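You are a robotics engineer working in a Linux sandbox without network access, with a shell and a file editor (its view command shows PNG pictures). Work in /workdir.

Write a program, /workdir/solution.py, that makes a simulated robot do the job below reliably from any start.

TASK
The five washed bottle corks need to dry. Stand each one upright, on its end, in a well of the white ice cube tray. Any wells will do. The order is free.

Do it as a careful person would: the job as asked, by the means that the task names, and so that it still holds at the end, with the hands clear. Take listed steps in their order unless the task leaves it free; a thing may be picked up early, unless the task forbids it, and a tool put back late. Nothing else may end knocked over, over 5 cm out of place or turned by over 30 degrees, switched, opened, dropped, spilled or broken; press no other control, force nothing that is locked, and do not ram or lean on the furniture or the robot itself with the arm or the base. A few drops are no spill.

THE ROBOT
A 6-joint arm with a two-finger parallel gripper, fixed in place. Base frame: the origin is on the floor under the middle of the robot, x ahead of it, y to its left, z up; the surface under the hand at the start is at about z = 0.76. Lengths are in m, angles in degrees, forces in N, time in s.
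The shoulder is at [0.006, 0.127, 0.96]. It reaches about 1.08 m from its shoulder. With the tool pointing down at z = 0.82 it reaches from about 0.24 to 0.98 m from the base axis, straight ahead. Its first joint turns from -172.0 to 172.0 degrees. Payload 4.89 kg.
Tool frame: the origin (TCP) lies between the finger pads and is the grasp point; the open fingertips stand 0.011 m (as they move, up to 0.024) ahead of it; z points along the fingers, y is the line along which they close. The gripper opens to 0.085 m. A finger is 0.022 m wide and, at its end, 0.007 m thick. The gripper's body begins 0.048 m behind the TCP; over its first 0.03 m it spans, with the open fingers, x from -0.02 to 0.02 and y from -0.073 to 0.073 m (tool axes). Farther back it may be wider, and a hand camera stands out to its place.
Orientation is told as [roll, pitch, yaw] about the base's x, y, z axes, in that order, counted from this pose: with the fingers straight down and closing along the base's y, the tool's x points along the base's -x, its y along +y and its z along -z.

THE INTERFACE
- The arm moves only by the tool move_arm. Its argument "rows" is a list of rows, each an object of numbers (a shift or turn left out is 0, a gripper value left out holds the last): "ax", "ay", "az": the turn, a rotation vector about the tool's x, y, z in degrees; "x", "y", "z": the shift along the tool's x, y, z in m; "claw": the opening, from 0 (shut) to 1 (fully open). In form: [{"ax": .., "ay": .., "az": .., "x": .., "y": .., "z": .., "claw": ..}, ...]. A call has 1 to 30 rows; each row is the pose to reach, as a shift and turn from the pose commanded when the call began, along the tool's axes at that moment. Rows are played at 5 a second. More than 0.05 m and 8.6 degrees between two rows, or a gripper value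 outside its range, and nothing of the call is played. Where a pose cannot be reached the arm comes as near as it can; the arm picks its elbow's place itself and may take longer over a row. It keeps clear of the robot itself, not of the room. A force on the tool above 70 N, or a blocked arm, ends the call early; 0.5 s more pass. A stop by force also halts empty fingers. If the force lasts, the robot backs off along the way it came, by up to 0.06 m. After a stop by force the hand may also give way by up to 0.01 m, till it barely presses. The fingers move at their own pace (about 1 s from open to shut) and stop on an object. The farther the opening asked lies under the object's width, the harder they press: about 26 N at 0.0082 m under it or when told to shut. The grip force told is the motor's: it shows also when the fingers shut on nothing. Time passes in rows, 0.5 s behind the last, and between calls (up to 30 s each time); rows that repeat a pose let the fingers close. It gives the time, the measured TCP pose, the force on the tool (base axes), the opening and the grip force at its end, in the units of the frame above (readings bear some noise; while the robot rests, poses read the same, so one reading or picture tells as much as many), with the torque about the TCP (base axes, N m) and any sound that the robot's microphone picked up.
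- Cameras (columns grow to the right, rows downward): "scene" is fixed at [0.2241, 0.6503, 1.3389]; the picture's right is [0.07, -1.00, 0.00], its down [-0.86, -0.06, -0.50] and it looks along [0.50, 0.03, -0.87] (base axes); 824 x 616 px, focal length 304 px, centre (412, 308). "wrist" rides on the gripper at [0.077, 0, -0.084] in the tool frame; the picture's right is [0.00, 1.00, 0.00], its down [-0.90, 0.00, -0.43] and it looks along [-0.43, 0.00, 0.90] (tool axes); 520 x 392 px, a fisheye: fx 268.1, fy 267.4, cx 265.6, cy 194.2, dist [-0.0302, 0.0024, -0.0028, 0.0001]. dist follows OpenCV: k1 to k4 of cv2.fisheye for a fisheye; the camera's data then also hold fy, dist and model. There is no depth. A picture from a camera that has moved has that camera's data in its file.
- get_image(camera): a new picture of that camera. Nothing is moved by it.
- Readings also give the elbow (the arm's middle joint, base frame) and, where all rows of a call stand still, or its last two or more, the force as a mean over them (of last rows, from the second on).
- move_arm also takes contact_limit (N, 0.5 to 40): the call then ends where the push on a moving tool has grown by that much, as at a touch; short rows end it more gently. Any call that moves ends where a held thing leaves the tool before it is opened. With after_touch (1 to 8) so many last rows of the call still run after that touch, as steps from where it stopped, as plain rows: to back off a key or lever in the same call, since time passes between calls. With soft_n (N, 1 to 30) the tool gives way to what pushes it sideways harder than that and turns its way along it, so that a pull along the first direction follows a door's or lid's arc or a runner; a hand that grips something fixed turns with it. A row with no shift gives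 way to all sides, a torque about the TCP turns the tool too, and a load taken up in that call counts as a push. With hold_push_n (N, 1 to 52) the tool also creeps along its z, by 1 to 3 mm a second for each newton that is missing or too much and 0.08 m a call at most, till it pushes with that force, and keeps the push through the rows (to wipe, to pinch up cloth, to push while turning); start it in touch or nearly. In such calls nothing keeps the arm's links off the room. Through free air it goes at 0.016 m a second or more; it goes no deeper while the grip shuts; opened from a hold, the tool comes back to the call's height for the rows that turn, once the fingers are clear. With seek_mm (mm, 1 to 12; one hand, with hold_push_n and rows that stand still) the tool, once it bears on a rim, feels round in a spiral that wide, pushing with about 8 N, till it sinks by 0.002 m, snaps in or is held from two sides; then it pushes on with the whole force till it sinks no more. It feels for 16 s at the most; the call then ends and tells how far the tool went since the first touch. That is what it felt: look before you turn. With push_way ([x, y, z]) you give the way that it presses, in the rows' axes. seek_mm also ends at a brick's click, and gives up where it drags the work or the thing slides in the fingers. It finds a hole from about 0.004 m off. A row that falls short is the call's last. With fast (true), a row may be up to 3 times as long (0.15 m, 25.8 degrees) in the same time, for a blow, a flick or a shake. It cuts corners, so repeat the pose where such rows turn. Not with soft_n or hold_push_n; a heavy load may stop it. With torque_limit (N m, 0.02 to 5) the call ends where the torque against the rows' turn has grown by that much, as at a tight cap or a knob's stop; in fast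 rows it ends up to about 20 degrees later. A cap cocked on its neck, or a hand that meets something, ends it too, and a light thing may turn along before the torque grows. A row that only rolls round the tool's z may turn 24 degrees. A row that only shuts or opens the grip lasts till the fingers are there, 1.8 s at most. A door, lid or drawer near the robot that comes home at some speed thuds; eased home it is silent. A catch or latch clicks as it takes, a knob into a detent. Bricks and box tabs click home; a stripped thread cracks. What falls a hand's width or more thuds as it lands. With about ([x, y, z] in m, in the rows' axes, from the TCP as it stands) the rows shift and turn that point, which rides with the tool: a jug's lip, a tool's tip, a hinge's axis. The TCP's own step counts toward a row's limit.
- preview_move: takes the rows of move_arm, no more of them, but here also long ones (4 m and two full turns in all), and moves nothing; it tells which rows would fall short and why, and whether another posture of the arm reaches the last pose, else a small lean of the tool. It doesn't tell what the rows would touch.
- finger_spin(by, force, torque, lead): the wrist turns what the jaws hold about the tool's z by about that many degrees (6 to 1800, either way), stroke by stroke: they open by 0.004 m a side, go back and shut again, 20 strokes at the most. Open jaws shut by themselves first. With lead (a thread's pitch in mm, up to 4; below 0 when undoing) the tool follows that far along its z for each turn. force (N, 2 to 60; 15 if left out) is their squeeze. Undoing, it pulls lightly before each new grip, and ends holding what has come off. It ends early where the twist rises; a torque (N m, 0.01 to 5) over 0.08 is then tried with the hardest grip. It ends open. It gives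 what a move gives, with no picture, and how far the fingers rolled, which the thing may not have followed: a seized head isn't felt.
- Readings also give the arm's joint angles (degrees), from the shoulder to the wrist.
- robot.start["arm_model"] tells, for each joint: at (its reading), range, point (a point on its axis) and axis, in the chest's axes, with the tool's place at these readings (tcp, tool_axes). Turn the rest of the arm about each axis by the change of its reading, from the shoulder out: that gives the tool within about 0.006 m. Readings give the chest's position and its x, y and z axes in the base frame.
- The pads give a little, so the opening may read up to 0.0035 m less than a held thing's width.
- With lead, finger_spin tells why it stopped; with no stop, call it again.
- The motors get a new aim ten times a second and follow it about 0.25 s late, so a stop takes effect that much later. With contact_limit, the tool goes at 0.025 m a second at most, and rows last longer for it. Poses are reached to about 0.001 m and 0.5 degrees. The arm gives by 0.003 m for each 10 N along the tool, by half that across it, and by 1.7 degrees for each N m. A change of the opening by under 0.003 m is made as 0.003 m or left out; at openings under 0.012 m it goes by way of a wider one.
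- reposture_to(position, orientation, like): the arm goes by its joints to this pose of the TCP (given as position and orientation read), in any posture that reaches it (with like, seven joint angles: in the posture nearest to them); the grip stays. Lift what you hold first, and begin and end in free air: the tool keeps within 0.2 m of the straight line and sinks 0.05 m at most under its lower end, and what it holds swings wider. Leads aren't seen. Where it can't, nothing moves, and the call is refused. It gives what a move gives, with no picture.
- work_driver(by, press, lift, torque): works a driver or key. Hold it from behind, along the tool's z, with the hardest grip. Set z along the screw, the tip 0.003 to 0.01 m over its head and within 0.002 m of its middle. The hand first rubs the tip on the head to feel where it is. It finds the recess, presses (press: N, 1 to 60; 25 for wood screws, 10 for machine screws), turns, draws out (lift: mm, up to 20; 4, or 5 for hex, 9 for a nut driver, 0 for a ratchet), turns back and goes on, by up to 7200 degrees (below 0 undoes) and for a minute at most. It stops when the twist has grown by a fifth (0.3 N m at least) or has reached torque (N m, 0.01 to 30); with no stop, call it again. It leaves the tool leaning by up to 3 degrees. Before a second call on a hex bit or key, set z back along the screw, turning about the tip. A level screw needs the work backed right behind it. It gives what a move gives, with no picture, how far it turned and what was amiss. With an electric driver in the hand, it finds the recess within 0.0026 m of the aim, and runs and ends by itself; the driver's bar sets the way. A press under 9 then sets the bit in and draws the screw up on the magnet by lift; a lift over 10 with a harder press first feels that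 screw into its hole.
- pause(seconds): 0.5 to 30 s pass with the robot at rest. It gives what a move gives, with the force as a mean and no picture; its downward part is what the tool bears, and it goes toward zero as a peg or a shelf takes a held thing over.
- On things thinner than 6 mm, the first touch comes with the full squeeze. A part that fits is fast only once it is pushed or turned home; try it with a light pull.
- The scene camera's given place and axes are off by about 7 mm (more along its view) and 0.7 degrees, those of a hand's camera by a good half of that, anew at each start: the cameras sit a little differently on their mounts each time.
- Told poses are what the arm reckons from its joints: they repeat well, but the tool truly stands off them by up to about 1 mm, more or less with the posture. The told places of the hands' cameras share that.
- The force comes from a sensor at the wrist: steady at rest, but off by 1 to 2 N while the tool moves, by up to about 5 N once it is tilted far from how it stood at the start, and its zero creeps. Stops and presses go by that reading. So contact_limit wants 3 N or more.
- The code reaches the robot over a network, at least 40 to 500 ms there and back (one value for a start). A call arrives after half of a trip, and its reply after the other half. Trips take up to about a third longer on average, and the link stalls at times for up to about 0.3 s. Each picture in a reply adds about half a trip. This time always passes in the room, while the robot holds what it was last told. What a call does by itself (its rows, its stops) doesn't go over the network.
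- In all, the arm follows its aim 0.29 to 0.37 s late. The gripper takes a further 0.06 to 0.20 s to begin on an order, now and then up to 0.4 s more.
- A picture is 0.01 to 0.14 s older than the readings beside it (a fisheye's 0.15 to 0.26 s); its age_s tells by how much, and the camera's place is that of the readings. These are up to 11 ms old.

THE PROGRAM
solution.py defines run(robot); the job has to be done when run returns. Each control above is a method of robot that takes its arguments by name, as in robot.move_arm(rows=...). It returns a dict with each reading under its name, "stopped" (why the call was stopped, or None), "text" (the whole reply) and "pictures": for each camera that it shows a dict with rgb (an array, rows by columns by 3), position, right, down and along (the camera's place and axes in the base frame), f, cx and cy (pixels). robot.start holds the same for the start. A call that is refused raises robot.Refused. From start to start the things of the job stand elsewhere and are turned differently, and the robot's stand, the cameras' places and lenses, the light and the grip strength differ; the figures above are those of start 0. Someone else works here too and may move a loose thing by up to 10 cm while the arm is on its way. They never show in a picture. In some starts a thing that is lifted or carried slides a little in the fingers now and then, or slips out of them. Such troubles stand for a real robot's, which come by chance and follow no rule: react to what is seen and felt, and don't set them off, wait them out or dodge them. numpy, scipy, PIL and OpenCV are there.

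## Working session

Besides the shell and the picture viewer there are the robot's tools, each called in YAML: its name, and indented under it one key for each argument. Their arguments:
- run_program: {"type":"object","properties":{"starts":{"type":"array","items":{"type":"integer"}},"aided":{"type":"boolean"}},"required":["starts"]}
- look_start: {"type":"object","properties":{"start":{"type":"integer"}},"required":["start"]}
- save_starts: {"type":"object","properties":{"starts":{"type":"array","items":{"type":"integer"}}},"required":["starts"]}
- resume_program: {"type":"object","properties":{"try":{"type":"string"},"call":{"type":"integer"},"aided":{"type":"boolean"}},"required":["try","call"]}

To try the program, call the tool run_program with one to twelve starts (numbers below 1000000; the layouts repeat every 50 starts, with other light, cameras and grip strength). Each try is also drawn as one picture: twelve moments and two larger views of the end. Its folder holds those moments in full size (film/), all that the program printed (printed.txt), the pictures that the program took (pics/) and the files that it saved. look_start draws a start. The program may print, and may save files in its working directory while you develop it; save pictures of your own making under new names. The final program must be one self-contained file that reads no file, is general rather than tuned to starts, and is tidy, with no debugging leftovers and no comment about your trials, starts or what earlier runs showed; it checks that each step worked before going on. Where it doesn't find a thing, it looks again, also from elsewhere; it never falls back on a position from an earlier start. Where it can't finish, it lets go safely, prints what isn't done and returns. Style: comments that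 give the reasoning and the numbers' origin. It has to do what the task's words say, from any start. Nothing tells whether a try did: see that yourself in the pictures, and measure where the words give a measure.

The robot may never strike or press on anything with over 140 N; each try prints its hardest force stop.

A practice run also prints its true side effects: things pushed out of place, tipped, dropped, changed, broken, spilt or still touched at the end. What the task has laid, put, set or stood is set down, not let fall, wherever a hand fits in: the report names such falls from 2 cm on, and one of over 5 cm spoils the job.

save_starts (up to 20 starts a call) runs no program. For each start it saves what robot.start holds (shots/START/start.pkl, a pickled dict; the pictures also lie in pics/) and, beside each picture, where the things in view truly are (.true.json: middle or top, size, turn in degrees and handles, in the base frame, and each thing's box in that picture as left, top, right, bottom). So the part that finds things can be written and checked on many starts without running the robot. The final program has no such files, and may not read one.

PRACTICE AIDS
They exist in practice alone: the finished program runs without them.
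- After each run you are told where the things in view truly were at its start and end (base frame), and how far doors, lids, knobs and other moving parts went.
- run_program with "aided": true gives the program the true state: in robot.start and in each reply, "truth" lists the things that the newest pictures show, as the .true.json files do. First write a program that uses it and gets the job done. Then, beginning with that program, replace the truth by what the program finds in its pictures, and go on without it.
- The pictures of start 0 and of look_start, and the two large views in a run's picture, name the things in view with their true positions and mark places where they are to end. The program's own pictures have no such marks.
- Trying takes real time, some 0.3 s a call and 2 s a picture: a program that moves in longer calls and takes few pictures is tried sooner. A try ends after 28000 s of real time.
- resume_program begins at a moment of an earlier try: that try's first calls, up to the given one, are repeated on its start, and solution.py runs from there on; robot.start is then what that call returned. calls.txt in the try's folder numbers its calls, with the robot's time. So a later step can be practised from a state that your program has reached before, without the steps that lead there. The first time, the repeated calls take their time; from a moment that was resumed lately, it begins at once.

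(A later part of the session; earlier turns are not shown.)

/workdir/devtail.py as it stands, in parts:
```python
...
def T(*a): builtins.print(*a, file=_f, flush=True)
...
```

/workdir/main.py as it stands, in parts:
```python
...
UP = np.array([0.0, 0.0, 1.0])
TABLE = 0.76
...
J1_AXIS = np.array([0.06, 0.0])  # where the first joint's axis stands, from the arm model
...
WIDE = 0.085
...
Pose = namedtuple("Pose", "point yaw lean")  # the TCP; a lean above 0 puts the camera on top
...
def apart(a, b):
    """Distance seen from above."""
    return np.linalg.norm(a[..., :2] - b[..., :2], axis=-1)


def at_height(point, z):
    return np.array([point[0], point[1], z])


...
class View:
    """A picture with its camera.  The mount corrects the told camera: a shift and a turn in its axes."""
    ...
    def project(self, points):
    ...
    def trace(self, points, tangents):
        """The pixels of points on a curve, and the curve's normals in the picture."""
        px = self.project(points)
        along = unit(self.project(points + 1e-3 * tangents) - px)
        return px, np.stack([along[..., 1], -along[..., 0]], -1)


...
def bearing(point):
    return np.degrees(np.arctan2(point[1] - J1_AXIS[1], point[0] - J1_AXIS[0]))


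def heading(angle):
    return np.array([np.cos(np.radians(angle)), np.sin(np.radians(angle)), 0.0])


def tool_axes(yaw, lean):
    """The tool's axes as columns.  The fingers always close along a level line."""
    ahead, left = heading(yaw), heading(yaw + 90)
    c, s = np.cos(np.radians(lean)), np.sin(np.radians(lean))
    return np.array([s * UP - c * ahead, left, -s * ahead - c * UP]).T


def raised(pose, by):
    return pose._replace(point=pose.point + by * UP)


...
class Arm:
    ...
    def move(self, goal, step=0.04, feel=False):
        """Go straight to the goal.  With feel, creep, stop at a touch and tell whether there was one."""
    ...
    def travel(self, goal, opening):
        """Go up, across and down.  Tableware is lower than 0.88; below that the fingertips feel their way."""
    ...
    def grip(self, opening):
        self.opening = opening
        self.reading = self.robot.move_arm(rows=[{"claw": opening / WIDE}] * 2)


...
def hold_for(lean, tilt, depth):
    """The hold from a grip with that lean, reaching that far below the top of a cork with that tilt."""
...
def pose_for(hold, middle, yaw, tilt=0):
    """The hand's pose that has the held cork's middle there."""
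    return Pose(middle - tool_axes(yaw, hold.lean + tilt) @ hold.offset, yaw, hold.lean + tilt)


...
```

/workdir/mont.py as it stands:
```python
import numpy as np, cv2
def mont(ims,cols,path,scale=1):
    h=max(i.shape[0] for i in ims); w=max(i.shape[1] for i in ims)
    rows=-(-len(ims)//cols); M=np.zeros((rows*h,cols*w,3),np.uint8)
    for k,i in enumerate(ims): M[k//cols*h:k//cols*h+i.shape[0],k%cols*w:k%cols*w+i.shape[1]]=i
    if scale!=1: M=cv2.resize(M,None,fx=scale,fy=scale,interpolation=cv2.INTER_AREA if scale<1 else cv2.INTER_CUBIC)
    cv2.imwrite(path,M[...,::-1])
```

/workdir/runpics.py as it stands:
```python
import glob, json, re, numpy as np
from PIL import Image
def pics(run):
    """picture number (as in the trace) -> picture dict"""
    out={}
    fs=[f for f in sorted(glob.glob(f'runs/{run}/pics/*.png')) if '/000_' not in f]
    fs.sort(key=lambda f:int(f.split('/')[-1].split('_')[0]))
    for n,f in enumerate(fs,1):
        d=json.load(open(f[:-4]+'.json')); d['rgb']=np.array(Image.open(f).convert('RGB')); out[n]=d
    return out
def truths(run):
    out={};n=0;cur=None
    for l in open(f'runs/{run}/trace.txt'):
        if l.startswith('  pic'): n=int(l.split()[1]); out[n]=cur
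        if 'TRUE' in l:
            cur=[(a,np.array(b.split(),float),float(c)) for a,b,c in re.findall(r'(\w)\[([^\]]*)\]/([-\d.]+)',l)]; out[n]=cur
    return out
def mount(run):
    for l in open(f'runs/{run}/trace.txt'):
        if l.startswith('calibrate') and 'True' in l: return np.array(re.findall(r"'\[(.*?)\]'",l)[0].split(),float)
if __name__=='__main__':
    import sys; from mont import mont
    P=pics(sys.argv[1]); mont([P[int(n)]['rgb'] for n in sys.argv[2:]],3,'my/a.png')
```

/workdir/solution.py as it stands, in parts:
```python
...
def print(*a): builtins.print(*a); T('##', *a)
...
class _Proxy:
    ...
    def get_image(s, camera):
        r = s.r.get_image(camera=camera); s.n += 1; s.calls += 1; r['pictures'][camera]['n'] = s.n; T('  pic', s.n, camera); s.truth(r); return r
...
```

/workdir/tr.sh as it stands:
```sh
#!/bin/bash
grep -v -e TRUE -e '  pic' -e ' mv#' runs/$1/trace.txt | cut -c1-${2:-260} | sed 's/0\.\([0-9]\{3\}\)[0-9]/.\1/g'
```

run_program:
  starts: [39,34,25,17]
  aided: true

```text
start 39: the program ran to its end; ended at 559 s after 217 calls; force stops 0; side effects: none; picture: runs/012_start39/film.png
truly, at the start (base frame, m): cork middle [0.857, 0.675, 0.78], turned -149.0 degrees; ice cube tray middle [0.615, 0.63, 0.776], turned -20.0 degrees; cork middle [0.827, 0.477, 0.78], turned -51.0 degrees; cork middle [0.436, 0.681, 0.78], turned -59.0 degrees; cork middle [0.226, 0.475, 0.78], turned 101.0 degrees; cork middle [0.527, 0.379, 0.78], turned 137.0 degrees
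truly, at the end (base frame, m): cork middle [0.706, 0.573, 0.784], turned -146.0 degrees; ice cube tray middle [0.615, 0.63, 0.776], turned -20.0 degrees; cork middle [0.608, 0.609, 0.784], turned -32.0 degrees; cork middle [0.523, 0.688, 0.784], turned -109.0 degrees; cork middle [0.541, 0.633, 0.784], turned 72.0 degrees; cork middle [0.59, 0.663, 0.784], turned -71.0 degrees; cider cup middle [0.773, 0.841, 0.789], turned -127.0 degrees; round loaf middle [0.5, 0.9, 0.812], turned -90.0 degrees
All five corks stand upright in wells of the tray.

start 34: the program ran to its end; ended at 673 s after 241 calls; force stops 0; side effects: cork tipped; cork tipped; picture: runs/012_start34/film.png
truly, at the start (base frame, m): cork middle [0.926, 0.449, 0.78], turned -70.0 degrees; ice cube tray middle [0.597, 0.586, 0.776], turned -174.0 degrees; cork middle [0.736, 0.399, 0.78], turned 156.0 degrees; cork middle [0.468, 0.372, 0.78], turned -72.0 degrees; cork middle [0.557, 0.398, 0.78], turned -162.0 degrees; cork middle [0.558, 0.452, 0.78], turned -18.0 degrees
truly, at the end (base frame, m): cork middle [0.6, 0.563, 0.784], turned -44.0 degrees; ice cube tray middle [0.597, 0.586, 0.776], turned -174.0 degrees; cork middle [0.491, 0.597, 0.784], turned 27.0 degrees; cork middle [0.56, 0.605, 0.784], turned -37.0 degrees; cork middle [0.495, 0.552, 0.784], turned -84.0 degrees; cork middle [0.63, 0.611, 0.784], turned 103.0 degrees; round loaf middle [0.55, 0.8, 0.812], turned -90.0 degrees; cider cup middle [0.823, 0.74, 0.789], turned -127.0 degrees; spoon middle [0.32, 0.81, 0.764], turned 0.0 degrees; jam jar middle [0.62, 0.99, 0.809], turned -24.0 degrees; breakfast bowl middle [0.32, 0.93, 0.792], turned 23.0 degrees
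All five corks stand upright in wells of the tray.

start 25: the program ran to its end; ended at 706 s after 252 calls; force stops 0; side effects: cork tipped; cork tipped; picture: runs/012_start25/film.png
truly, at the start (base frame, m): cork middle [0.816, 0.577, 0.78], turned 41.0 degrees; ice cube tray middle [0.423, 0.62, 0.776], turned -5.0 degrees; cork middle [0.508, 0.468, 0.78], turned 70.0 degrees; cork middle [0.673, 0.327, 0.78], turned 14.0 degrees; cork middle [0.579, 0.328, 0.78], turned -64.0 degrees; cork middle [0.448, 0.452, 0.78], turned -95.0 degrees
truly, at the end (base frame, m): cork middle [0.526, 0.587, 0.784], turned 54.0 degrees; ice cube tray middle [0.423, 0.62, 0.776], turned -5.0 degrees; cork middle [0.32, 0.651, 0.784], turned -169.0 degrees; cork middle [0.351, 0.603, 0.784], turned -179.0 degrees; cork middle [0.39, 0.645, 0.784], turned 109.0 degrees; cork middle [0.421, 0.597, 0.784], turned 149.0 degrees; round loaf middle [0.5, 0.85, 0.812], turned -90.0 degrees; spoon middle [0.27, 0.86, 0.764], turned 0.0 degrees; breakfast bowl middle [0.27, 0.98, 0.792], turned 23.0 degrees; cider cup middle [0.773, 0.791, 0.789], turned -127.0 degrees; jam jar middle [0.57, 1.04, 0.809], turned -24.0 degrees
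All five corks stand upright in wells of the tray.

start 17: the program ran to its end; ended at 740 s after 284 calls; force stops 0; side effects: none; picture: runs/012_start17/film.png
truly, at the start (base frame, m): cork middle [0.713, -0.559, 0.78], turned 29.0 degrees; ice cube tray middle [0.905, -0.26, 0.776], turned -130.0 degrees; cork middle [0.706, -0.313, 0.78], turned -47.0 degrees; cork middle [0.551, -0.254, 0.78], turned 128.0 degrees; cork middle [0.696, -0.115, 0.78], turned 49.0 degrees; cork middle [0.786, -0.086, 0.78], turned -177.0 degrees
truly, at the end (base frame, m): cork middle [0.855, -0.355, 0.784], turned -44.0 degrees; ice cube tray middle [0.905, -0.26, 0.776], turned -130.0 degrees; cork middle [0.843, -0.299, 0.784], turned 97.0 degrees; cork middle [0.888, -0.246, 0.784], turned -84.0 degrees; cork middle [0.9, -0.301, 0.784], turned 58.0 degrees; cork middle [0.932, -0.191, 0.784], turned -172.0 degrees; round loaf middle [1.096, -0.46, 0.812], turned 135.0 degrees; cider cup middle [0.861, -0.611, 0.789], turned 98.0 degrees; spoon middle [1.266, -0.304, 0.764], turned -135.0 degrees
Setback: the cork slipped out of the fingers.
All five corks stand upright in wells of the tray.
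```

```bash
cd /workdir && for s in 39 34 25 17; do echo == $s; grep laid runs/012_start$s/trace.txt | grep -o "'centre[^}]*'tilt': [0-9.]*" | sed "s/'size[^]]*\],//" ; grep TRUE runs/012_start$s/trace.txt | tail -1; ./tr.sh 012_start$s 150 | grep -e best_grip -e Setback -e '^lay'; done
```

```text
== 39
'centre': [0.857, 0.675, 0.78],  'yaw': -149.0, 'tilt': 0
'centre': [0.827, 0.477, 0.78],  'yaw': -51.0, 'tilt': 0
'centre': [0.421, 0.692, 0.771],  'yaw': -130.0, 'tilt': 90
'centre': [0.16, 0.492, 0.78],  'yaw': 106.0, 'tilt': 0
'centre': [0.524, 0.362, 0.771],  'yaw': 156.0, 'tilt': 90
    TRUE c[0.706 0.573 0.784]/0 i[0.615 0.63 0.776]/-20.0 c[0.608 0.609 0.784]/0 c[0.523 0.688 0.784]/0 c[0.541 0.633 0.784]/0 c[0.59 0.663 0.784]/0 c[0.773 0.841 0.789]/-127.0 r[0.5 0.9 0.812]/-90.0
best_grip (C([.419 .692 .770] t90 L 0.74)) -> (([-.003 .000 .026], 50.000, None), 319.753, -90.000)  0.9s
best_grip (C([.419 .692 .780] t0 S 0.72)) -> (([-.000 .000 .033], 0, None), 80, 0)  0.1s
best_grip (C([.159 .491 .780] t0 S 0.81)) -> (([-.000 .000 .033], 0, None), 90, 0)  0.1s
best_grip (C([.523 .362 .770] t90 L 0.68)) -> (([.002 .000 .027], -40.000, None), -114.522, 90.000)  1.8s
best_grip (C([.522 .362 .780] t0 S 0.70)) -> (([-.000 .000 .033], 0, None), 50, 0)  0.1s
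best_grip (C([.825 .477 .780] t0 S 0.67)) -> (([-.000 .000 .033], 0, None), 50, 0)  0.1s
best_grip (C([.855 .675 .780] t0 S 0.68)) -> (([-.017 .000 .030], 45, None), 250, 0)  0.1s
== 34
'centre': [0.926, 0.449, 0.78],  'yaw': -70.0, 'tilt': 0
'centre': [0.717, 0.394, 0.771],  'yaw': 133.0, 'tilt': 90
'centre': [0.449, 0.306, 0.78],  'yaw': -52.0, 'tilt': 0
'centre': [0.562, 0.416, 0.771],  'yaw': 162.0, 'tilt': 90
'centre': [0.575, 0.451, 0.771],  'yaw': -89.0, 'tilt': 90
    TRUE c[0.6 0.563 0.784]/0 i[0.597 0.586 0.776]/-174.0 c[0.491 0.597 0.784]/0 c[0.56 0.605 0.784]/0 c[0.495 0.552 0.784]/180 c[0.63 0.611 0.784]/180 r[0.55 0.8 0.812]/-90.0 c[0.823 0.74 0.789]/-127.0 s[0.32 0.81 0.764]/0.0 j[0.62 0.99 0.809]/-24.0 b[0.32 0.93 0.792]/23.0
best_grip (C([.717 .394 .770] t90 L 0.76)) -> (([.002 .000 .027], -40.000, None), -137.713, 90.000)  1.0s
best_grip (C([.717 .395 .780] t0 S 0.77)) -> (([-.000 .000 .033], 0, None), 70, 0)  0.1s
best_grip (C([.562 .416 .770] t90 L 0.81)) -> (([.002 .000 .027], -40.000, None), -109.128, 90.000)  1.1s
best_grip (C([.558 .403 .780] t0 S 0.78)) -> (([-.000 .000 .033], 0, None), 80, 0)  0.1s
best_grip (C([.448 .307 .780] t0 S 0.65)) -> (([-.000 .000 .033], 0, None), 80, 0)  0.1s
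best_grip (C([.575 .451 .770] t90 L 0.77)) -> (([-.003 .000 .026], 50.000, None), 1.462, -90.000)  1.9s
best_grip (C([.575 .453 .780] t0 S 0.81)) -> (([-.000 .000 .033], 0, None), 90, 0)  0.1s
best_grip (C([.926 .449 .780] t0 S 0.77)) -> (([-.011 .000 .034], 25, None), 250, 0)  0.2s
== 25
'centre': [0.816, 0.577, 0.78],  'yaw': 41.0, 'tilt': 0
'centre': [0.491, 0.464, 0.771],  'yaw': 106.0, 'tilt': 90
'centre': [0.664, 0.312, 0.771],  'yaw': -40.0, 'tilt': 90
'centre': [0.569, 0.314, 0.771],  'yaw': -28.0, 'tilt': 90
'centre': [0.461, 0.439, 0.771],  'yaw': -130.0, 'tilt': 90
    TRUE c[0.526 0.587 0.784]/0 i[0.423 0.62 0.776]/-5.0 c[0.32 0.651 0.784]/180 c[0.351 0.603 0.784]/0 c[0.39 0.645 0.784]/0 c[0.421 0.597 0.784]/180 r[0.5 0.85 0.812]/-90.0 s[0.27 0.86 0.764]/0.0 b[0.27 0.98 0.792]/23.0 c[0.773 0.791 0.789]/-127.0 j[0.57 1.04 0.809]/-24.0
best_grip (C([.491 .464 .770] t90 L 0.75)) -> (([.002 .000 .027], -40.000, None), 16.774, 90.000)  0.6s
best_grip (C([.503 .467 .780] t0 S 0.80)) -> (([-.000 .000 .033], 0, None), 60, 0)  0.1s
best_grip (C([.663 .312 .770] t90 L 0.77)) -> (([.002 .000 .027], -40.000, None), -131.080, 90.000)  1.7s
best_grip (C([.662 .313 .780] t0 S 0.72)) -> (([-.000 .000 .033], 0, None), 50, 0)  0.1s
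best_grip (C([.569 .313 .770] t90 L 0.73)) -> (([.002 .000 .027], -40.000, None), -120.198, 90.000)  2.2s
best_grip (C([.569 .313 .780] t0 S 0.75)) -> (([-.000 .000 .033], 0, None), 50, 0)  0.1s
best_grip (C([.461 .439 .770] t90 L 0.73)) -> (([-.003 .000 .026], 50.000, None), 321.003, -90.000)  2.0s
best_grip (C([.459 .439 .780] t0 S 0.74)) -> (([-.000 .000 .033], 0, None), 70, 0)  0.1s
best_grip (C([.815 .577 .780] t0 S 0.73)) -> (([-.007 .000 .034], 15, None), 250, 0)  0.1s
== 17
'centre': [0.706, -0.543, 0.771],  'yaw': 13.0, 'tilt': 90
'centre': [0.689, -0.317, 0.771],  'yaw': -66.0, 'tilt': 90
'centre': [0.537, -0.264, 0.771],  'yaw': 130.0, 'tilt': 90
'centre': [0.654, -0.173, 0.78],  'yaw': 46.0, 'tilt': 0
'centre': [0.788, -0.103, 0.771],  'yaw': -177.0, 'tilt': 90
    TRUE c[0.855 -0.355 0.784]/0 i[0.905 -0.26 0.776]/-130.0 c[0.843 -0.299 0.784]/0 c[0.888 -0.246 0.784]/0 c[0.9 -0.301 0.784]/0 c[0.932 -0.191 0.784]/0 r[1.096 -0.46 0.812]/135.0 c[0.861 -0.611 0.789]/98.0 s[1.266 -0.304 0.764]/-135.0
best_grip (C([.707 -.543 .770] t90 L 0.80)) -> (([-.003 .000 .026], 50.000, None), 283.220, -90.000)  0.8s
best_grip (C([.707 -.542 .780] t0 S 0.85)) -> (([-.000 .000 .033], 0, None), 300, 0)  0.1s
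best_grip (C([.689 -.317 .770] t90 L 0.76)) -> (([.002 .000 .027], -40.000, None), -155.168, 90.000)  1.6s
best_grip (C([.690 -.318 .780] t0 S 0.79)) -> (([-.000 .000 .033], 0, None), 310, 0)  0.1s
best_grip (C([.538 -.263 .770] t90 L 0.84)) -> (([.002 .000 .027], -40.000, None), -137.744, 90.000)  1.8s
best_grip (C([.540 -.265 .780] t0 S 0.69)) -> (([-.000 .000 .033], 0, None), 300, 0)  0.1s
best_grip (C([.788 -.103 .770] t90 L 0.79)) -> (([-.003 .000 .026], 50.000, None), 273.917, -90.000)  1.7s
## Setback: the cork slipped out of the fingers.
best_grip (C([.824 -.085 .770] t90 L 0.75)) -> (([.002 .000 .027], -40.000, None), -119.072, 90.000)  1.7s
best_grip (C([.825 -.087 .780] t0 S 0.75)) -> (([-.000 .000 .033], 0, None), 310, 0)  0.1s
best_grip (C([.655 -.173 .780] t0 S 0.80)) -> (([-.000 .000 .033], 0, None), 310, 0)  0.1s
```

```bash
cd /workdir && cat > v4.py <<'E'
from main import *
import runpics as rp, re, sys
from mont import mont
ims=[]
for run in ('012_start34','012_start25'):
    P=rp.pics(run); T=rp.truths(run); m=rp.mount(run)
    L=[l for l in open(f'runs/{run}/trace.txt') if l.startswith('  close')][1::2]
    for l in L:
        n=int(re.findall(r'V(\d+)',l)[-1]); p=np.array(re.findall(r'C\(\[(.*?)\]',l)[0].split(),float)
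        t=min([t for t in T[n] if t[0]=='c'],key=lambda t:apart(t[1],p))
        v=View(P[n],m); c=v.project(p)
        im=cv2.resize(cv2.getRectSubPix(P[n]['rgb'],(100,100),tuple(map(float,c))),(300,300),interpolation=cv2.INTER_CUBIC)
        cv2.putText(im,f'{run[-2:]} #{n} t{t[2]:.0f}',(5,20),0,0.7,(0,0,255),2); ims.append(im)
mont(ims[:16],4,'my/a.png')
E
python v4.py
```

```text
(no output)
```

View /workdir/my/a.png

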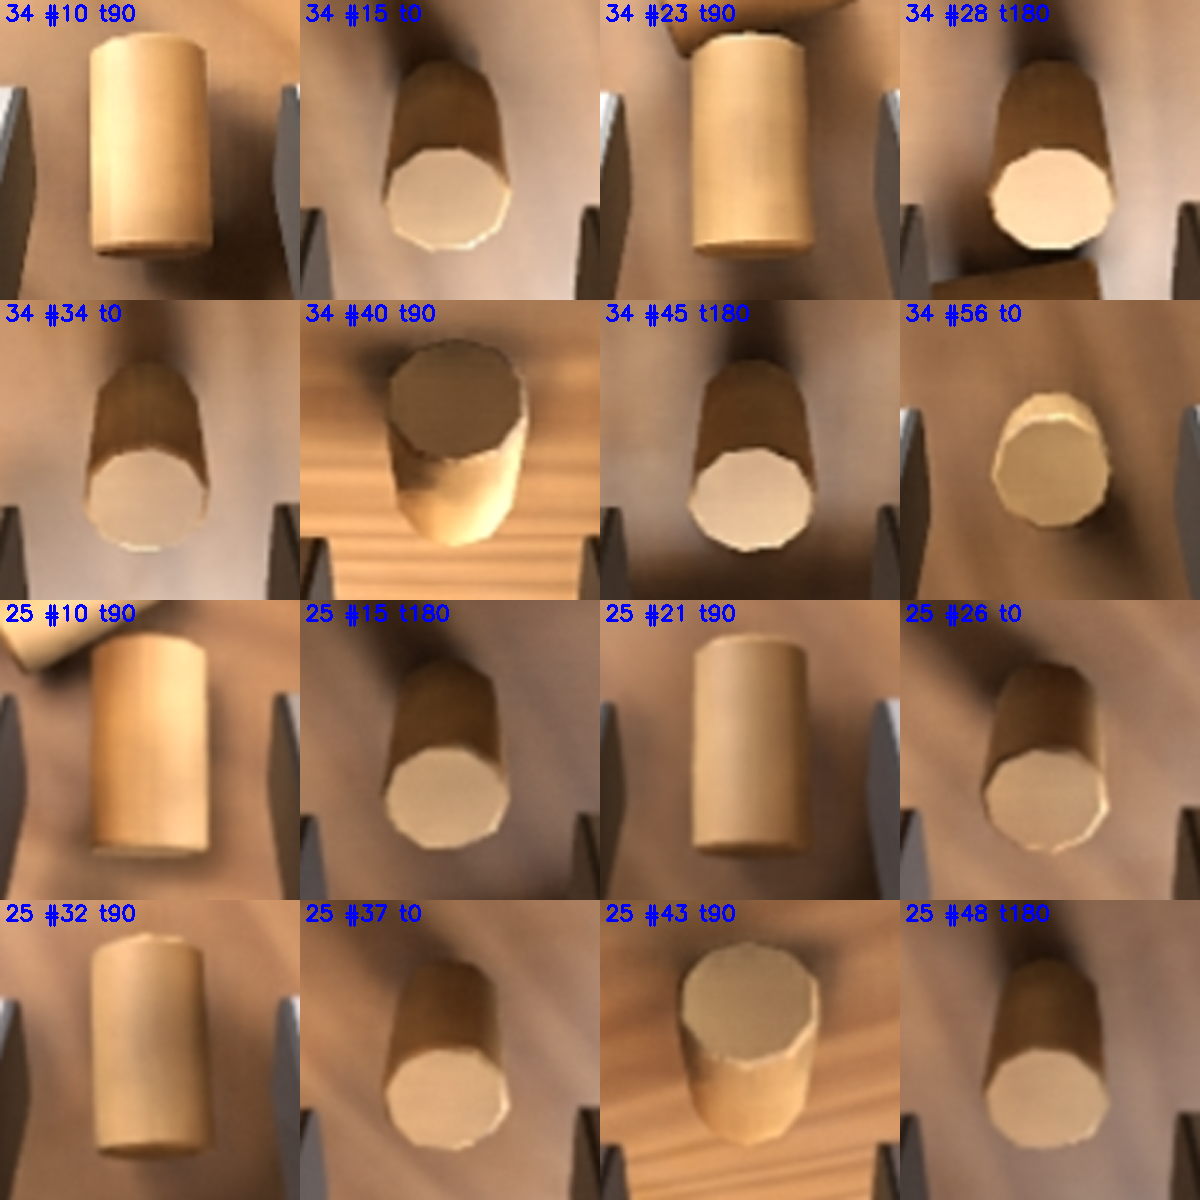

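```bash
cd /workdir && cat > exp2.py <<'E'

def run(robot):
    a = Arm(robot)
    def corks(): return [k for k in a.reading['truth'] if k['name'] == 'cork']
    K = [np.array(k['centre']) for k in robot.start['truth'] if k['name'] == 'cork']
    tr = np.array([k for k in robot.start['truth'] if 'tray' in k['name']][0]['centre'])
    k = max([k for k in K if apart(k, J1_AXIS) < .8], key=lambda k: min([apart(k, q) for q in K if q is not k] + [apart(k, tr) - .12]))
    CAM = np.array([.077, 0, -.084])
    def cam(at, yaw, lean, back, up):
        p = Pose(at + back * heading(yaw) * -1 + up * UP - tool_axes(yaw, lean) @ CAM, yaw, lean)
        a.travel(raised(p, .08), WIDE); a.move(p, step=.01); robot.get_image(camera='wrist')
    yaw = bearing(k) + 0; h = hold_for(0, 0, .012)
    a.travel(raised(pose_for(h, k, yaw), .1), .04)
    k = min((np.array(q['centre']) for q in corks()), key=lambda q: apart(q, k))
    cam(k, yaw, -30, .035, .04)
    a.travel(raised(pose_for(h, k, yaw), .06), .04); a.move(pose_for(h, k, yaw), step=.01); a.grip(0)
    a.move(pose_for(h, k + .005 * UP, yaw)); a.move(pose_for(h, k + .004 * UP, yaw, -40)); a.grip(.04); a.move(raised(a.pose, .1))
    robot.get_image(camera='wrist')
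    c = min(corks(), key=lambda q: apart(np.array(q['centre']), k)); print(c, k, yaw)
    k2 = np.array(c['centre'])
    for t in (90, 0, -90):
        cam(k2, yaw + t, -28, .02, .048)
E
cat main.py exp2.py > solution.py
```

```text
(no output)
```

run_program:
  starts: [25,0]
  aided: true

```text
start 25: the program ran to its end; ended at 98 s after 32 calls; force stops 0; side effects: cork tipped; picture: runs/013_start25/film.png
truly, at the start (base frame, m): cork middle [0.816, 0.577, 0.78], turned 41.0 degrees; ice cube tray middle [0.423, 0.62, 0.776], turned -5.0 degrees; cork middle [0.508, 0.468, 0.78], turned 70.0 degrees; cork middle [0.673, 0.327, 0.78], turned 14.0 degrees; cork middle [0.579, 0.328, 0.78], turned -64.0 degrees; cork middle [0.448, 0.452, 0.78], turned -95.0 degrees
truly, at the end (base frame, m): ice cube tray middle [0.423, 0.62, 0.776], turned -5.0 degrees; cork middle [0.508, 0.468, 0.78], turned 70.0 degrees; cork middle [0.657, 0.316, 0.771], turned -58.0 degrees; cork middle [0.579, 0.328, 0.78], turned -64.0 degrees; cork middle [0.448, 0.452, 0.78], turned -95.0 degrees
{'name': 'cork', 'centre': [0.657, 0.316, 0.771], 'size': [0.023, 0.022, 0.04], 'yaw': -58.0, 'tilt': 90, 'foot_top_z': [0.757, 0.785]} [0.673 0.327 0.78 ] 28.077337988208914

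start 0: the program ran to its end; ended at 90 s after 32 calls; force stops 0; side effects: cork tipped; picture: runs/013_start0/film.png
truly, at the start (base frame, m): cork middle [0.791, 0.547, 0.78], turned -138.0 degrees; ice cube tray middle [0.284, 0.653, 0.776], turned -36.0 degrees; cork middle [0.49, 0.6, 0.78], turned 62.0 degrees; cork middle [0.665, 0.375, 0.78], turned -6.0 degrees; cork middle [0.567, 0.578, 0.78], turned -71.0 degrees; cork middle [0.373, 0.453, 0.78], turned 138.0 degrees
truly, at the end (base frame, m): cork middle [0.791, 0.547, 0.78], turned -138.0 degrees; ice cube tray middle [0.284, 0.653, 0.776], turned -36.0 degrees; cork middle [0.49, 0.6, 0.78], turned 62.0 degrees; cork middle [0.652, 0.364, 0.771], turned -58.0 degrees; cork middle [0.567, 0.578, 0.78], turned -71.0 degrees; cork middle [0.373, 0.453, 0.78], turned 138.0 degrees
{'name': 'cork', 'centre': [0.652, 0.364, 0.771], 'size': [0.023, 0.022, 0.04], 'yaw': -58.0, 'tilt': 90, 'foot_top_z': [0.755, 0.787]} [0.665 0.375 0.78 ] 31.7920715372209
```

```bash
cd /workdir && python - <<'E'
import runpics as rp
from mont import mont
ims=[]
for r in ('013_start25','013_start0'):
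    P=rp.pics(r); ims+=[P[n]['rgb'] for n in (1,3,4)]
mont(ims,3,'my/a.png')
E
```

```text
(no output)
```

View /workdir/my/a.png

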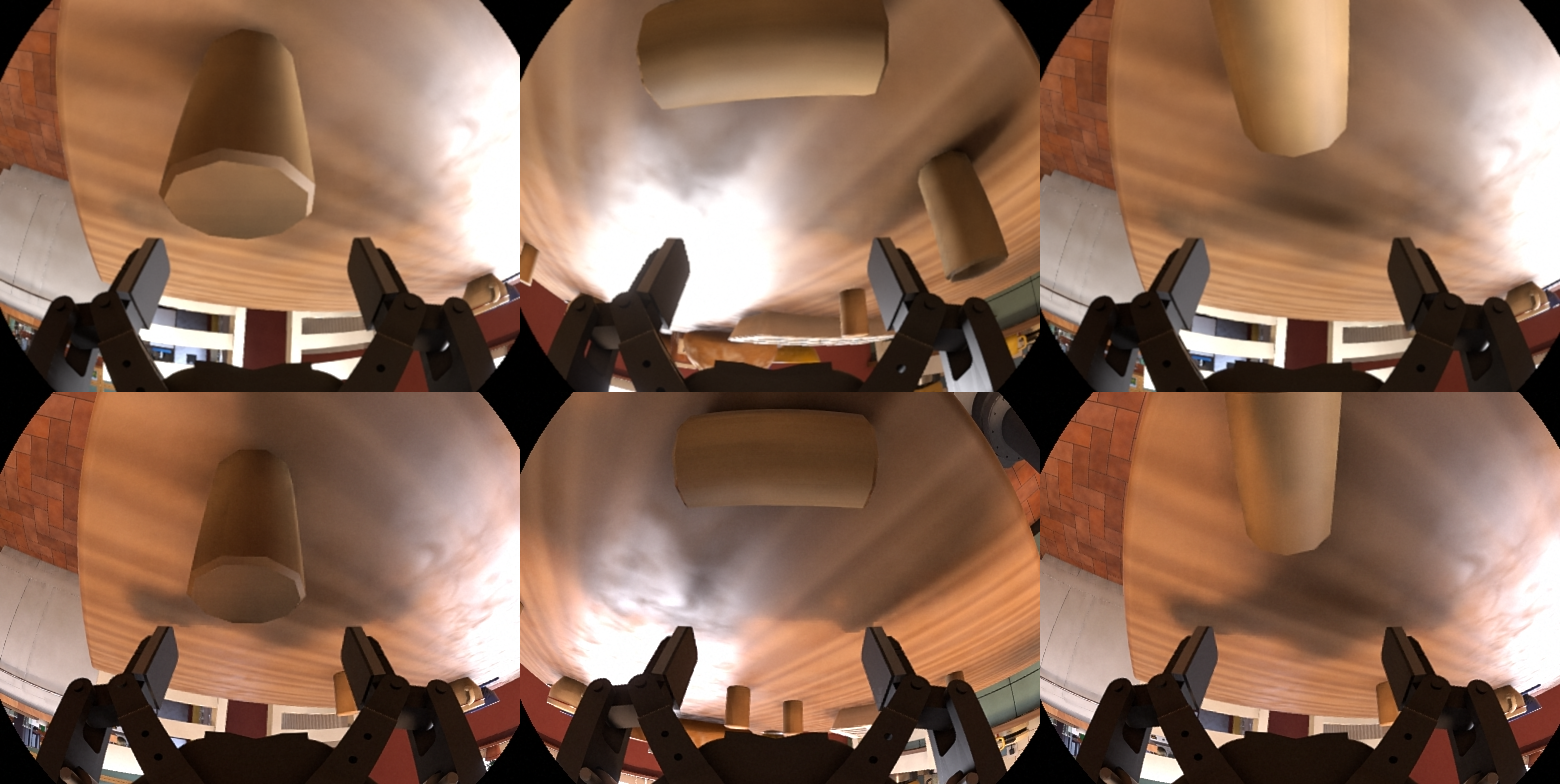

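```bash
cd /workdir && python - <<'E'
s=open('exp2.py').read()
s=s.replace("cam(k, yaw, -30, .035, .04)\n","yaw += 90\n")
s=s.replace("""    for t in (90, 0, -90):
        cam(k2, yaw + t, -28, .02, .048)
""","""    for t in (0, 180):
        top = np.degrees(np.arctan2(*(k2 - k)[1::-1]))
        print('looking at', 'top' if t else 'foot')
        cam(k2, top + t, -32, .05, .035)
        cam(k2, top + t, -15, .05, .075)
""")
open('exp2.py','w').write(s)
E
cat main.py exp2.py > solution.py
```

```text
(no output)
```

run_program:
  starts: [25,0]
  aided: true

```text
start 25: the program ran to its end; ended at 101 s after 31 calls; force stops 0; side effects: cork tipped; picture: runs/014_start25/film.png
truly, at the start (base frame, m): cork middle [0.816, 0.577, 0.78], turned 41.0 degrees; ice cube tray middle [0.423, 0.62, 0.776], turned -5.0 degrees; cork middle [0.508, 0.468, 0.78], turned 70.0 degrees; cork middle [0.673, 0.327, 0.78], turned 14.0 degrees; cork middle [0.579, 0.328, 0.78], turned -64.0 degrees; cork middle [0.448, 0.452, 0.78], turned -95.0 degrees
truly, at the end (base frame, m): ice cube tray middle [0.423, 0.62, 0.776], turned -5.0 degrees; cork middle [0.508, 0.468, 0.78], turned 70.0 degrees; cork middle [0.697, 0.323, 0.771], turned -146.0 degrees; cork middle [0.579, 0.328, 0.78], turned -64.0 degrees; cork middle [0.448, 0.452, 0.78], turned -95.0 degrees
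{'name': 'cork', 'centre': [0.697, 0.323, 0.771], 'size': [0.023, 0.022, 0.04], 'yaw': -146.0, 'tilt': 90, 'foot_top_z': [0.757, 0.785]} [0.673 0.327 0.78 ] 118.07733798820891
looking at foot
looking at top

start 0: the program ran to its end; ended at 92 s after 31 calls; force stops 0; side effects: none; picture: runs/014_start0/film.png
truly, at the start (base frame, m): cork middle [0.791, 0.547, 0.78], turned -138.0 degrees; ice cube tray middle [0.284, 0.653, 0.776], turned -36.0 degrees; cork middle [0.49, 0.6, 0.78], turned 62.0 degrees; cork middle [0.665, 0.375, 0.78], turned -6.0 degrees; cork middle [0.567, 0.578, 0.78], turned -71.0 degrees; cork middle [0.373, 0.453, 0.78], turned 138.0 degrees
truly, at the end (base frame, m): cork middle [0.791, 0.547, 0.78], turned -138.0 degrees; ice cube tray middle [0.284, 0.653, 0.776], turned -36.0 degrees; cork middle [0.49, 0.6, 0.78], turned 62.0 degrees; cork middle [0.755, 0.363, 0.78], turned -5.0 degrees; cork middle [0.567, 0.578, 0.78], turned -71.0 degrees; cork middle [0.373, 0.453, 0.78], turned 138.0 degrees
{'name': 'cork', 'centre': [0.755, 0.363, 0.78], 'size': [0.023, 0.022, 0.04], 'yaw': -5.0, 'tilt': 0, 'foot_top_z': [0.76, 0.8]} [0.665 0.375 0.78 ] 121.79207153722089
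looking at foot
looking at top
```

```bash
cd /workdir && python - <<'E'
import runpics as rp
from mont import mont
ims=[]
for r in ('014_start25','014_start0'):
    P=rp.pics(r); ims+=[P[n]['rgb'][:260,100:420] for n in (2,3,4,5)]
mont(ims,4,'my/a.png')
E
```

```text
(no output)
```

View /workdir/my/a.png

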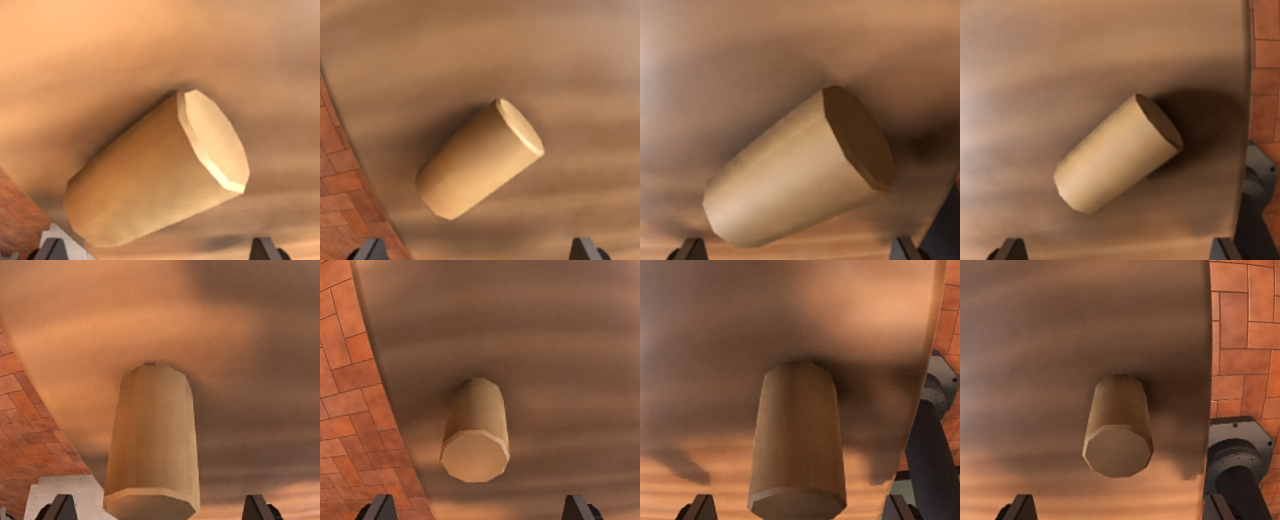

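```bash
cd /workdir && cat > exp2.py <<'E'

def run(robot):
    a = Arm(robot)
    def corks(): return [k for k in a.reading['truth'] if k['name'] == 'cork']
    K = [np.array(k['centre']) for k in robot.start['truth'] if k['name'] == 'cork']
    tr = np.array([k for k in robot.start['truth'] if 'tray' in k['name']][0]['centre'])
    k = max([k for k in K if apart(k, J1_AXIS) < .8], key=lambda k: min([apart(k, q) for q in K if q is not k] + [apart(k, tr) - .12]))
    CAM = np.array([.077, 0, -.084])
    def now(): return min(corks(), key=lambda q: apart(np.array(q['centre']), k))
    def cam(at, yaw, lean, back, up):
        p = Pose(at + back * heading(yaw) * -1 + up * UP - tool_axes(yaw, lean) @ CAM, yaw, lean)
        a.travel(raised(p, .08), WIDE); a.move(p, step=.01); robot.get_image(camera='wrist')
    yaw = bearing(k)
    def shots():
        print(now())
        cam(k, yaw, -25, .022, .05); cam(k, yaw, -36, .04, .022); cam(k, yaw, -10, .015, .08)
    for _ in range(2):
        a.travel(raised(pose_for(hold_for(0, 0, .012), k, yaw), .05), .04); k = np.array(now()['centre'])
    shots()
    # flip: tip over by 90 degrees, regrip from the other side, stand up
    h = hold_for(50, 0, .02)._replace(offset=np.array([0, 0, .024]))
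    a.travel(raised(pose_for(h, k, yaw), .05), .04); a.move(pose_for(h, k, yaw), step=.01); a.grip(0)
    up = k + .01 * UP; a.move(pose_for(h, up, yaw)); a.move(pose_for(h, up, yaw, -90)); low = at_height(k, TABLE + .0115)
    a.move(pose_for(h, low, yaw, -90), step=.005); a.grip(.04); a.move(raised(a.pose, .05))
    a.move(raised(pose_for(h, low, yaw), .05)); a.move(pose_for(h, low, yaw), step=.01); a.grip(0)
    a.move(pose_for(h, up, yaw)); a.move(pose_for(h, up, yaw, -90)); a.move(pose_for(h, k - .002 * UP, yaw, -90), feel=True); a.grip(.04); a.move(raised(a.pose, .06))
    k = np.array(now()['centre'])
    shots()
E
cat main.py exp2.py > solution.py
```

```text
(no output)
```

run_program:
  starts: [25,0]
  aided: true

```text
start 25: the program ran to its end; ended at 157 s after 48 calls; force stops 0; side effects: cork tipped; picture: runs/015_start25/film.png
truly, at the start (base frame, m): cork middle [0.816, 0.577, 0.78], turned 41.0 degrees; ice cube tray middle [0.423, 0.62, 0.776], turned -5.0 degrees; cork middle [0.508, 0.468, 0.78], turned 70.0 degrees; cork middle [0.673, 0.327, 0.78], turned 14.0 degrees; cork middle [0.579, 0.328, 0.78], turned -64.0 degrees; cork middle [0.448, 0.452, 0.78], turned -95.0 degrees
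truly, at the end (base frame, m): cork middle [0.816, 0.577, 0.78], turned 41.0 degrees; ice cube tray middle [0.423, 0.62, 0.776], turned -5.0 degrees; cork middle [0.508, 0.468, 0.78], turned 70.0 degrees; cork middle [0.673, 0.328, 0.78], turned 164.0 degrees; cork middle [0.579, 0.328, 0.78], turned -64.0 degrees; cork middle [0.448, 0.452, 0.78], turned -95.0 degrees; cider cup middle [0.773, 0.791, 0.789], turned -127.0 degrees
{'name': 'cork', 'centre': [0.673, 0.327, 0.78], 'size': [0.023, 0.022, 0.04], 'yaw': 14.0, 'tilt': 0, 'foot_top_z': [0.76, 0.8]}
{'name': 'cork', 'centre': [0.673, 0.328, 0.78], 'size': [0.023, 0.022, 0.04], 'yaw': 164.0, 'tilt': 180, 'foot_top_z': [0.76, 0.8]}

start 0: the program ran to its end; ended at 145 s after 49 calls; force stops 0; side effects: cork tipped; cork was let fall 3 cm into its place; picture: runs/015_start0/film.png
truly, at the start (base frame, m): cork middle [0.791, 0.547, 0.78], turned -138.0 degrees; ice cube tray middle [0.284, 0.653, 0.776], turned -36.0 degrees; cork middle [0.49, 0.6, 0.78], turned 62.0 degrees; cork middle [0.665, 0.375, 0.78], turned -6.0 degrees; cork middle [0.567, 0.578, 0.78], turned -71.0 degrees; cork middle [0.373, 0.453, 0.78], turned 138.0 degrees
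truly, at the end (base frame, m): cork middle [0.791, 0.547, 0.78], turned -138.0 degrees; ice cube tray middle [0.284, 0.653, 0.776], turned -36.0 degrees; cork middle [0.49, 0.6, 0.78], turned 62.0 degrees; cork middle [0.668, 0.374, 0.78], turned -131.0 degrees; cork middle [0.567, 0.578, 0.78], turned -71.0 degrees; cork middle [0.373, 0.453, 0.78], turned 138.0 degrees; cider cup middle [0.773, 0.84, 0.789], turned -127.0 degrees
{'name': 'cork', 'centre': [0.665, 0.375, 0.78], 'size': [0.023, 0.022, 0.04], 'yaw': -6.0, 'tilt': 0, 'foot_top_z': [0.76, 0.8]}
{'name': 'cork', 'centre': [0.668, 0.374, 0.78], 'size': [0.023, 0.022, 0.04], 'yaw': -131.0, 'tilt': 180, 'foot_top_z': [0.76, 0.8]}
```

```bash
cd /workdir && python - <<'E'
import runpics as rp
from mont import mont
ims=[]
for r in ('015_start25','015_start0'):
    P=rp.pics(r); ims+=[P[n]['rgb'][:330,100:430] for n in (1,4,2,5) if n in P]
mont(ims,4,'my/a.png')
E
```

```text
(no output)
```

View /workdir/my/a.png

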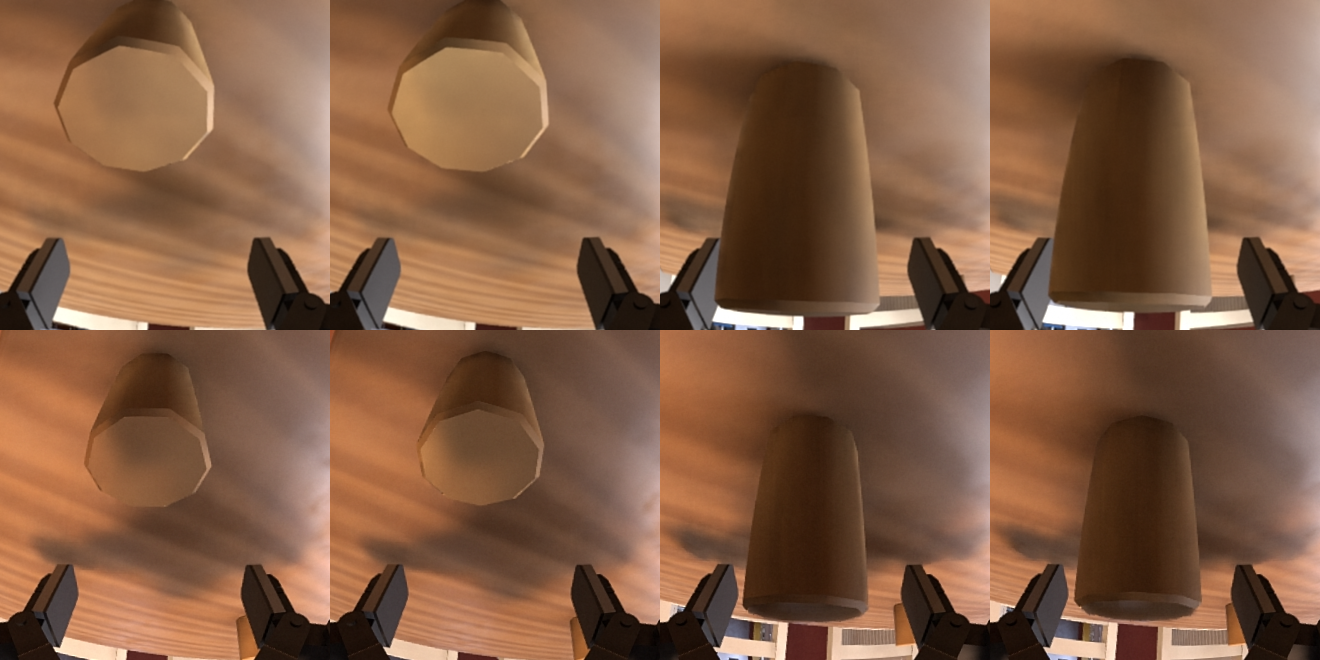

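```bash
cd /workdir && tail -28 runs/015_start0/calls.txt | cut -c1-220; python - <<'E'
import runpics as rp, numpy as np, cv2
from mont import mont
ims=[]
for r in ('015_start25','015_start0'):
    P=rp.pics(r)
    for a,b in ((1,4),(2,5),(3,6)):
        A,B=[np.log(cv2.GaussianBlur(P[n]['rgb'].astype(np.float32),(0,0),2)+5) for n in (a,b)]
        d=B-A; d-=np.median(d[:230,100:430],axis=(0,1))
        ims.append(np.clip(128+d*500,0,255).astype(np.uint8)[:330,100:430])
mont(ims,3,'my/a.png')
E
```

```text
22 73.1 s move_arm
23 74.7 s move_arm
24 76.3 s move_arm
25 80.9 s move_arm
26 83.3 s move_arm
27 84.9 s move_arm
28 86.5 s move_arm
29 91.0 s move_arm
30 94.1 s move_arm
31 95.9 s move_arm
32 97.5 s move_arm
33 102.1 s move_arm
34 104.3 s move_arm
35 105.9 s move_arm
36 107.7 s move_arm
37 109.5 s move_arm
38 111.5 s move_arm
39 117.2 s move_arm
40 120.8 s move_arm
41 120.9 s get_image
42 127.8 s move_arm
43 128.7 s move_arm
44 132.5 s move_arm
45 132.6 s get_image
46 139.5 s move_arm
47 141.7 s move_arm
48 145.2 s move_arm
49 145.3 s get_image
```

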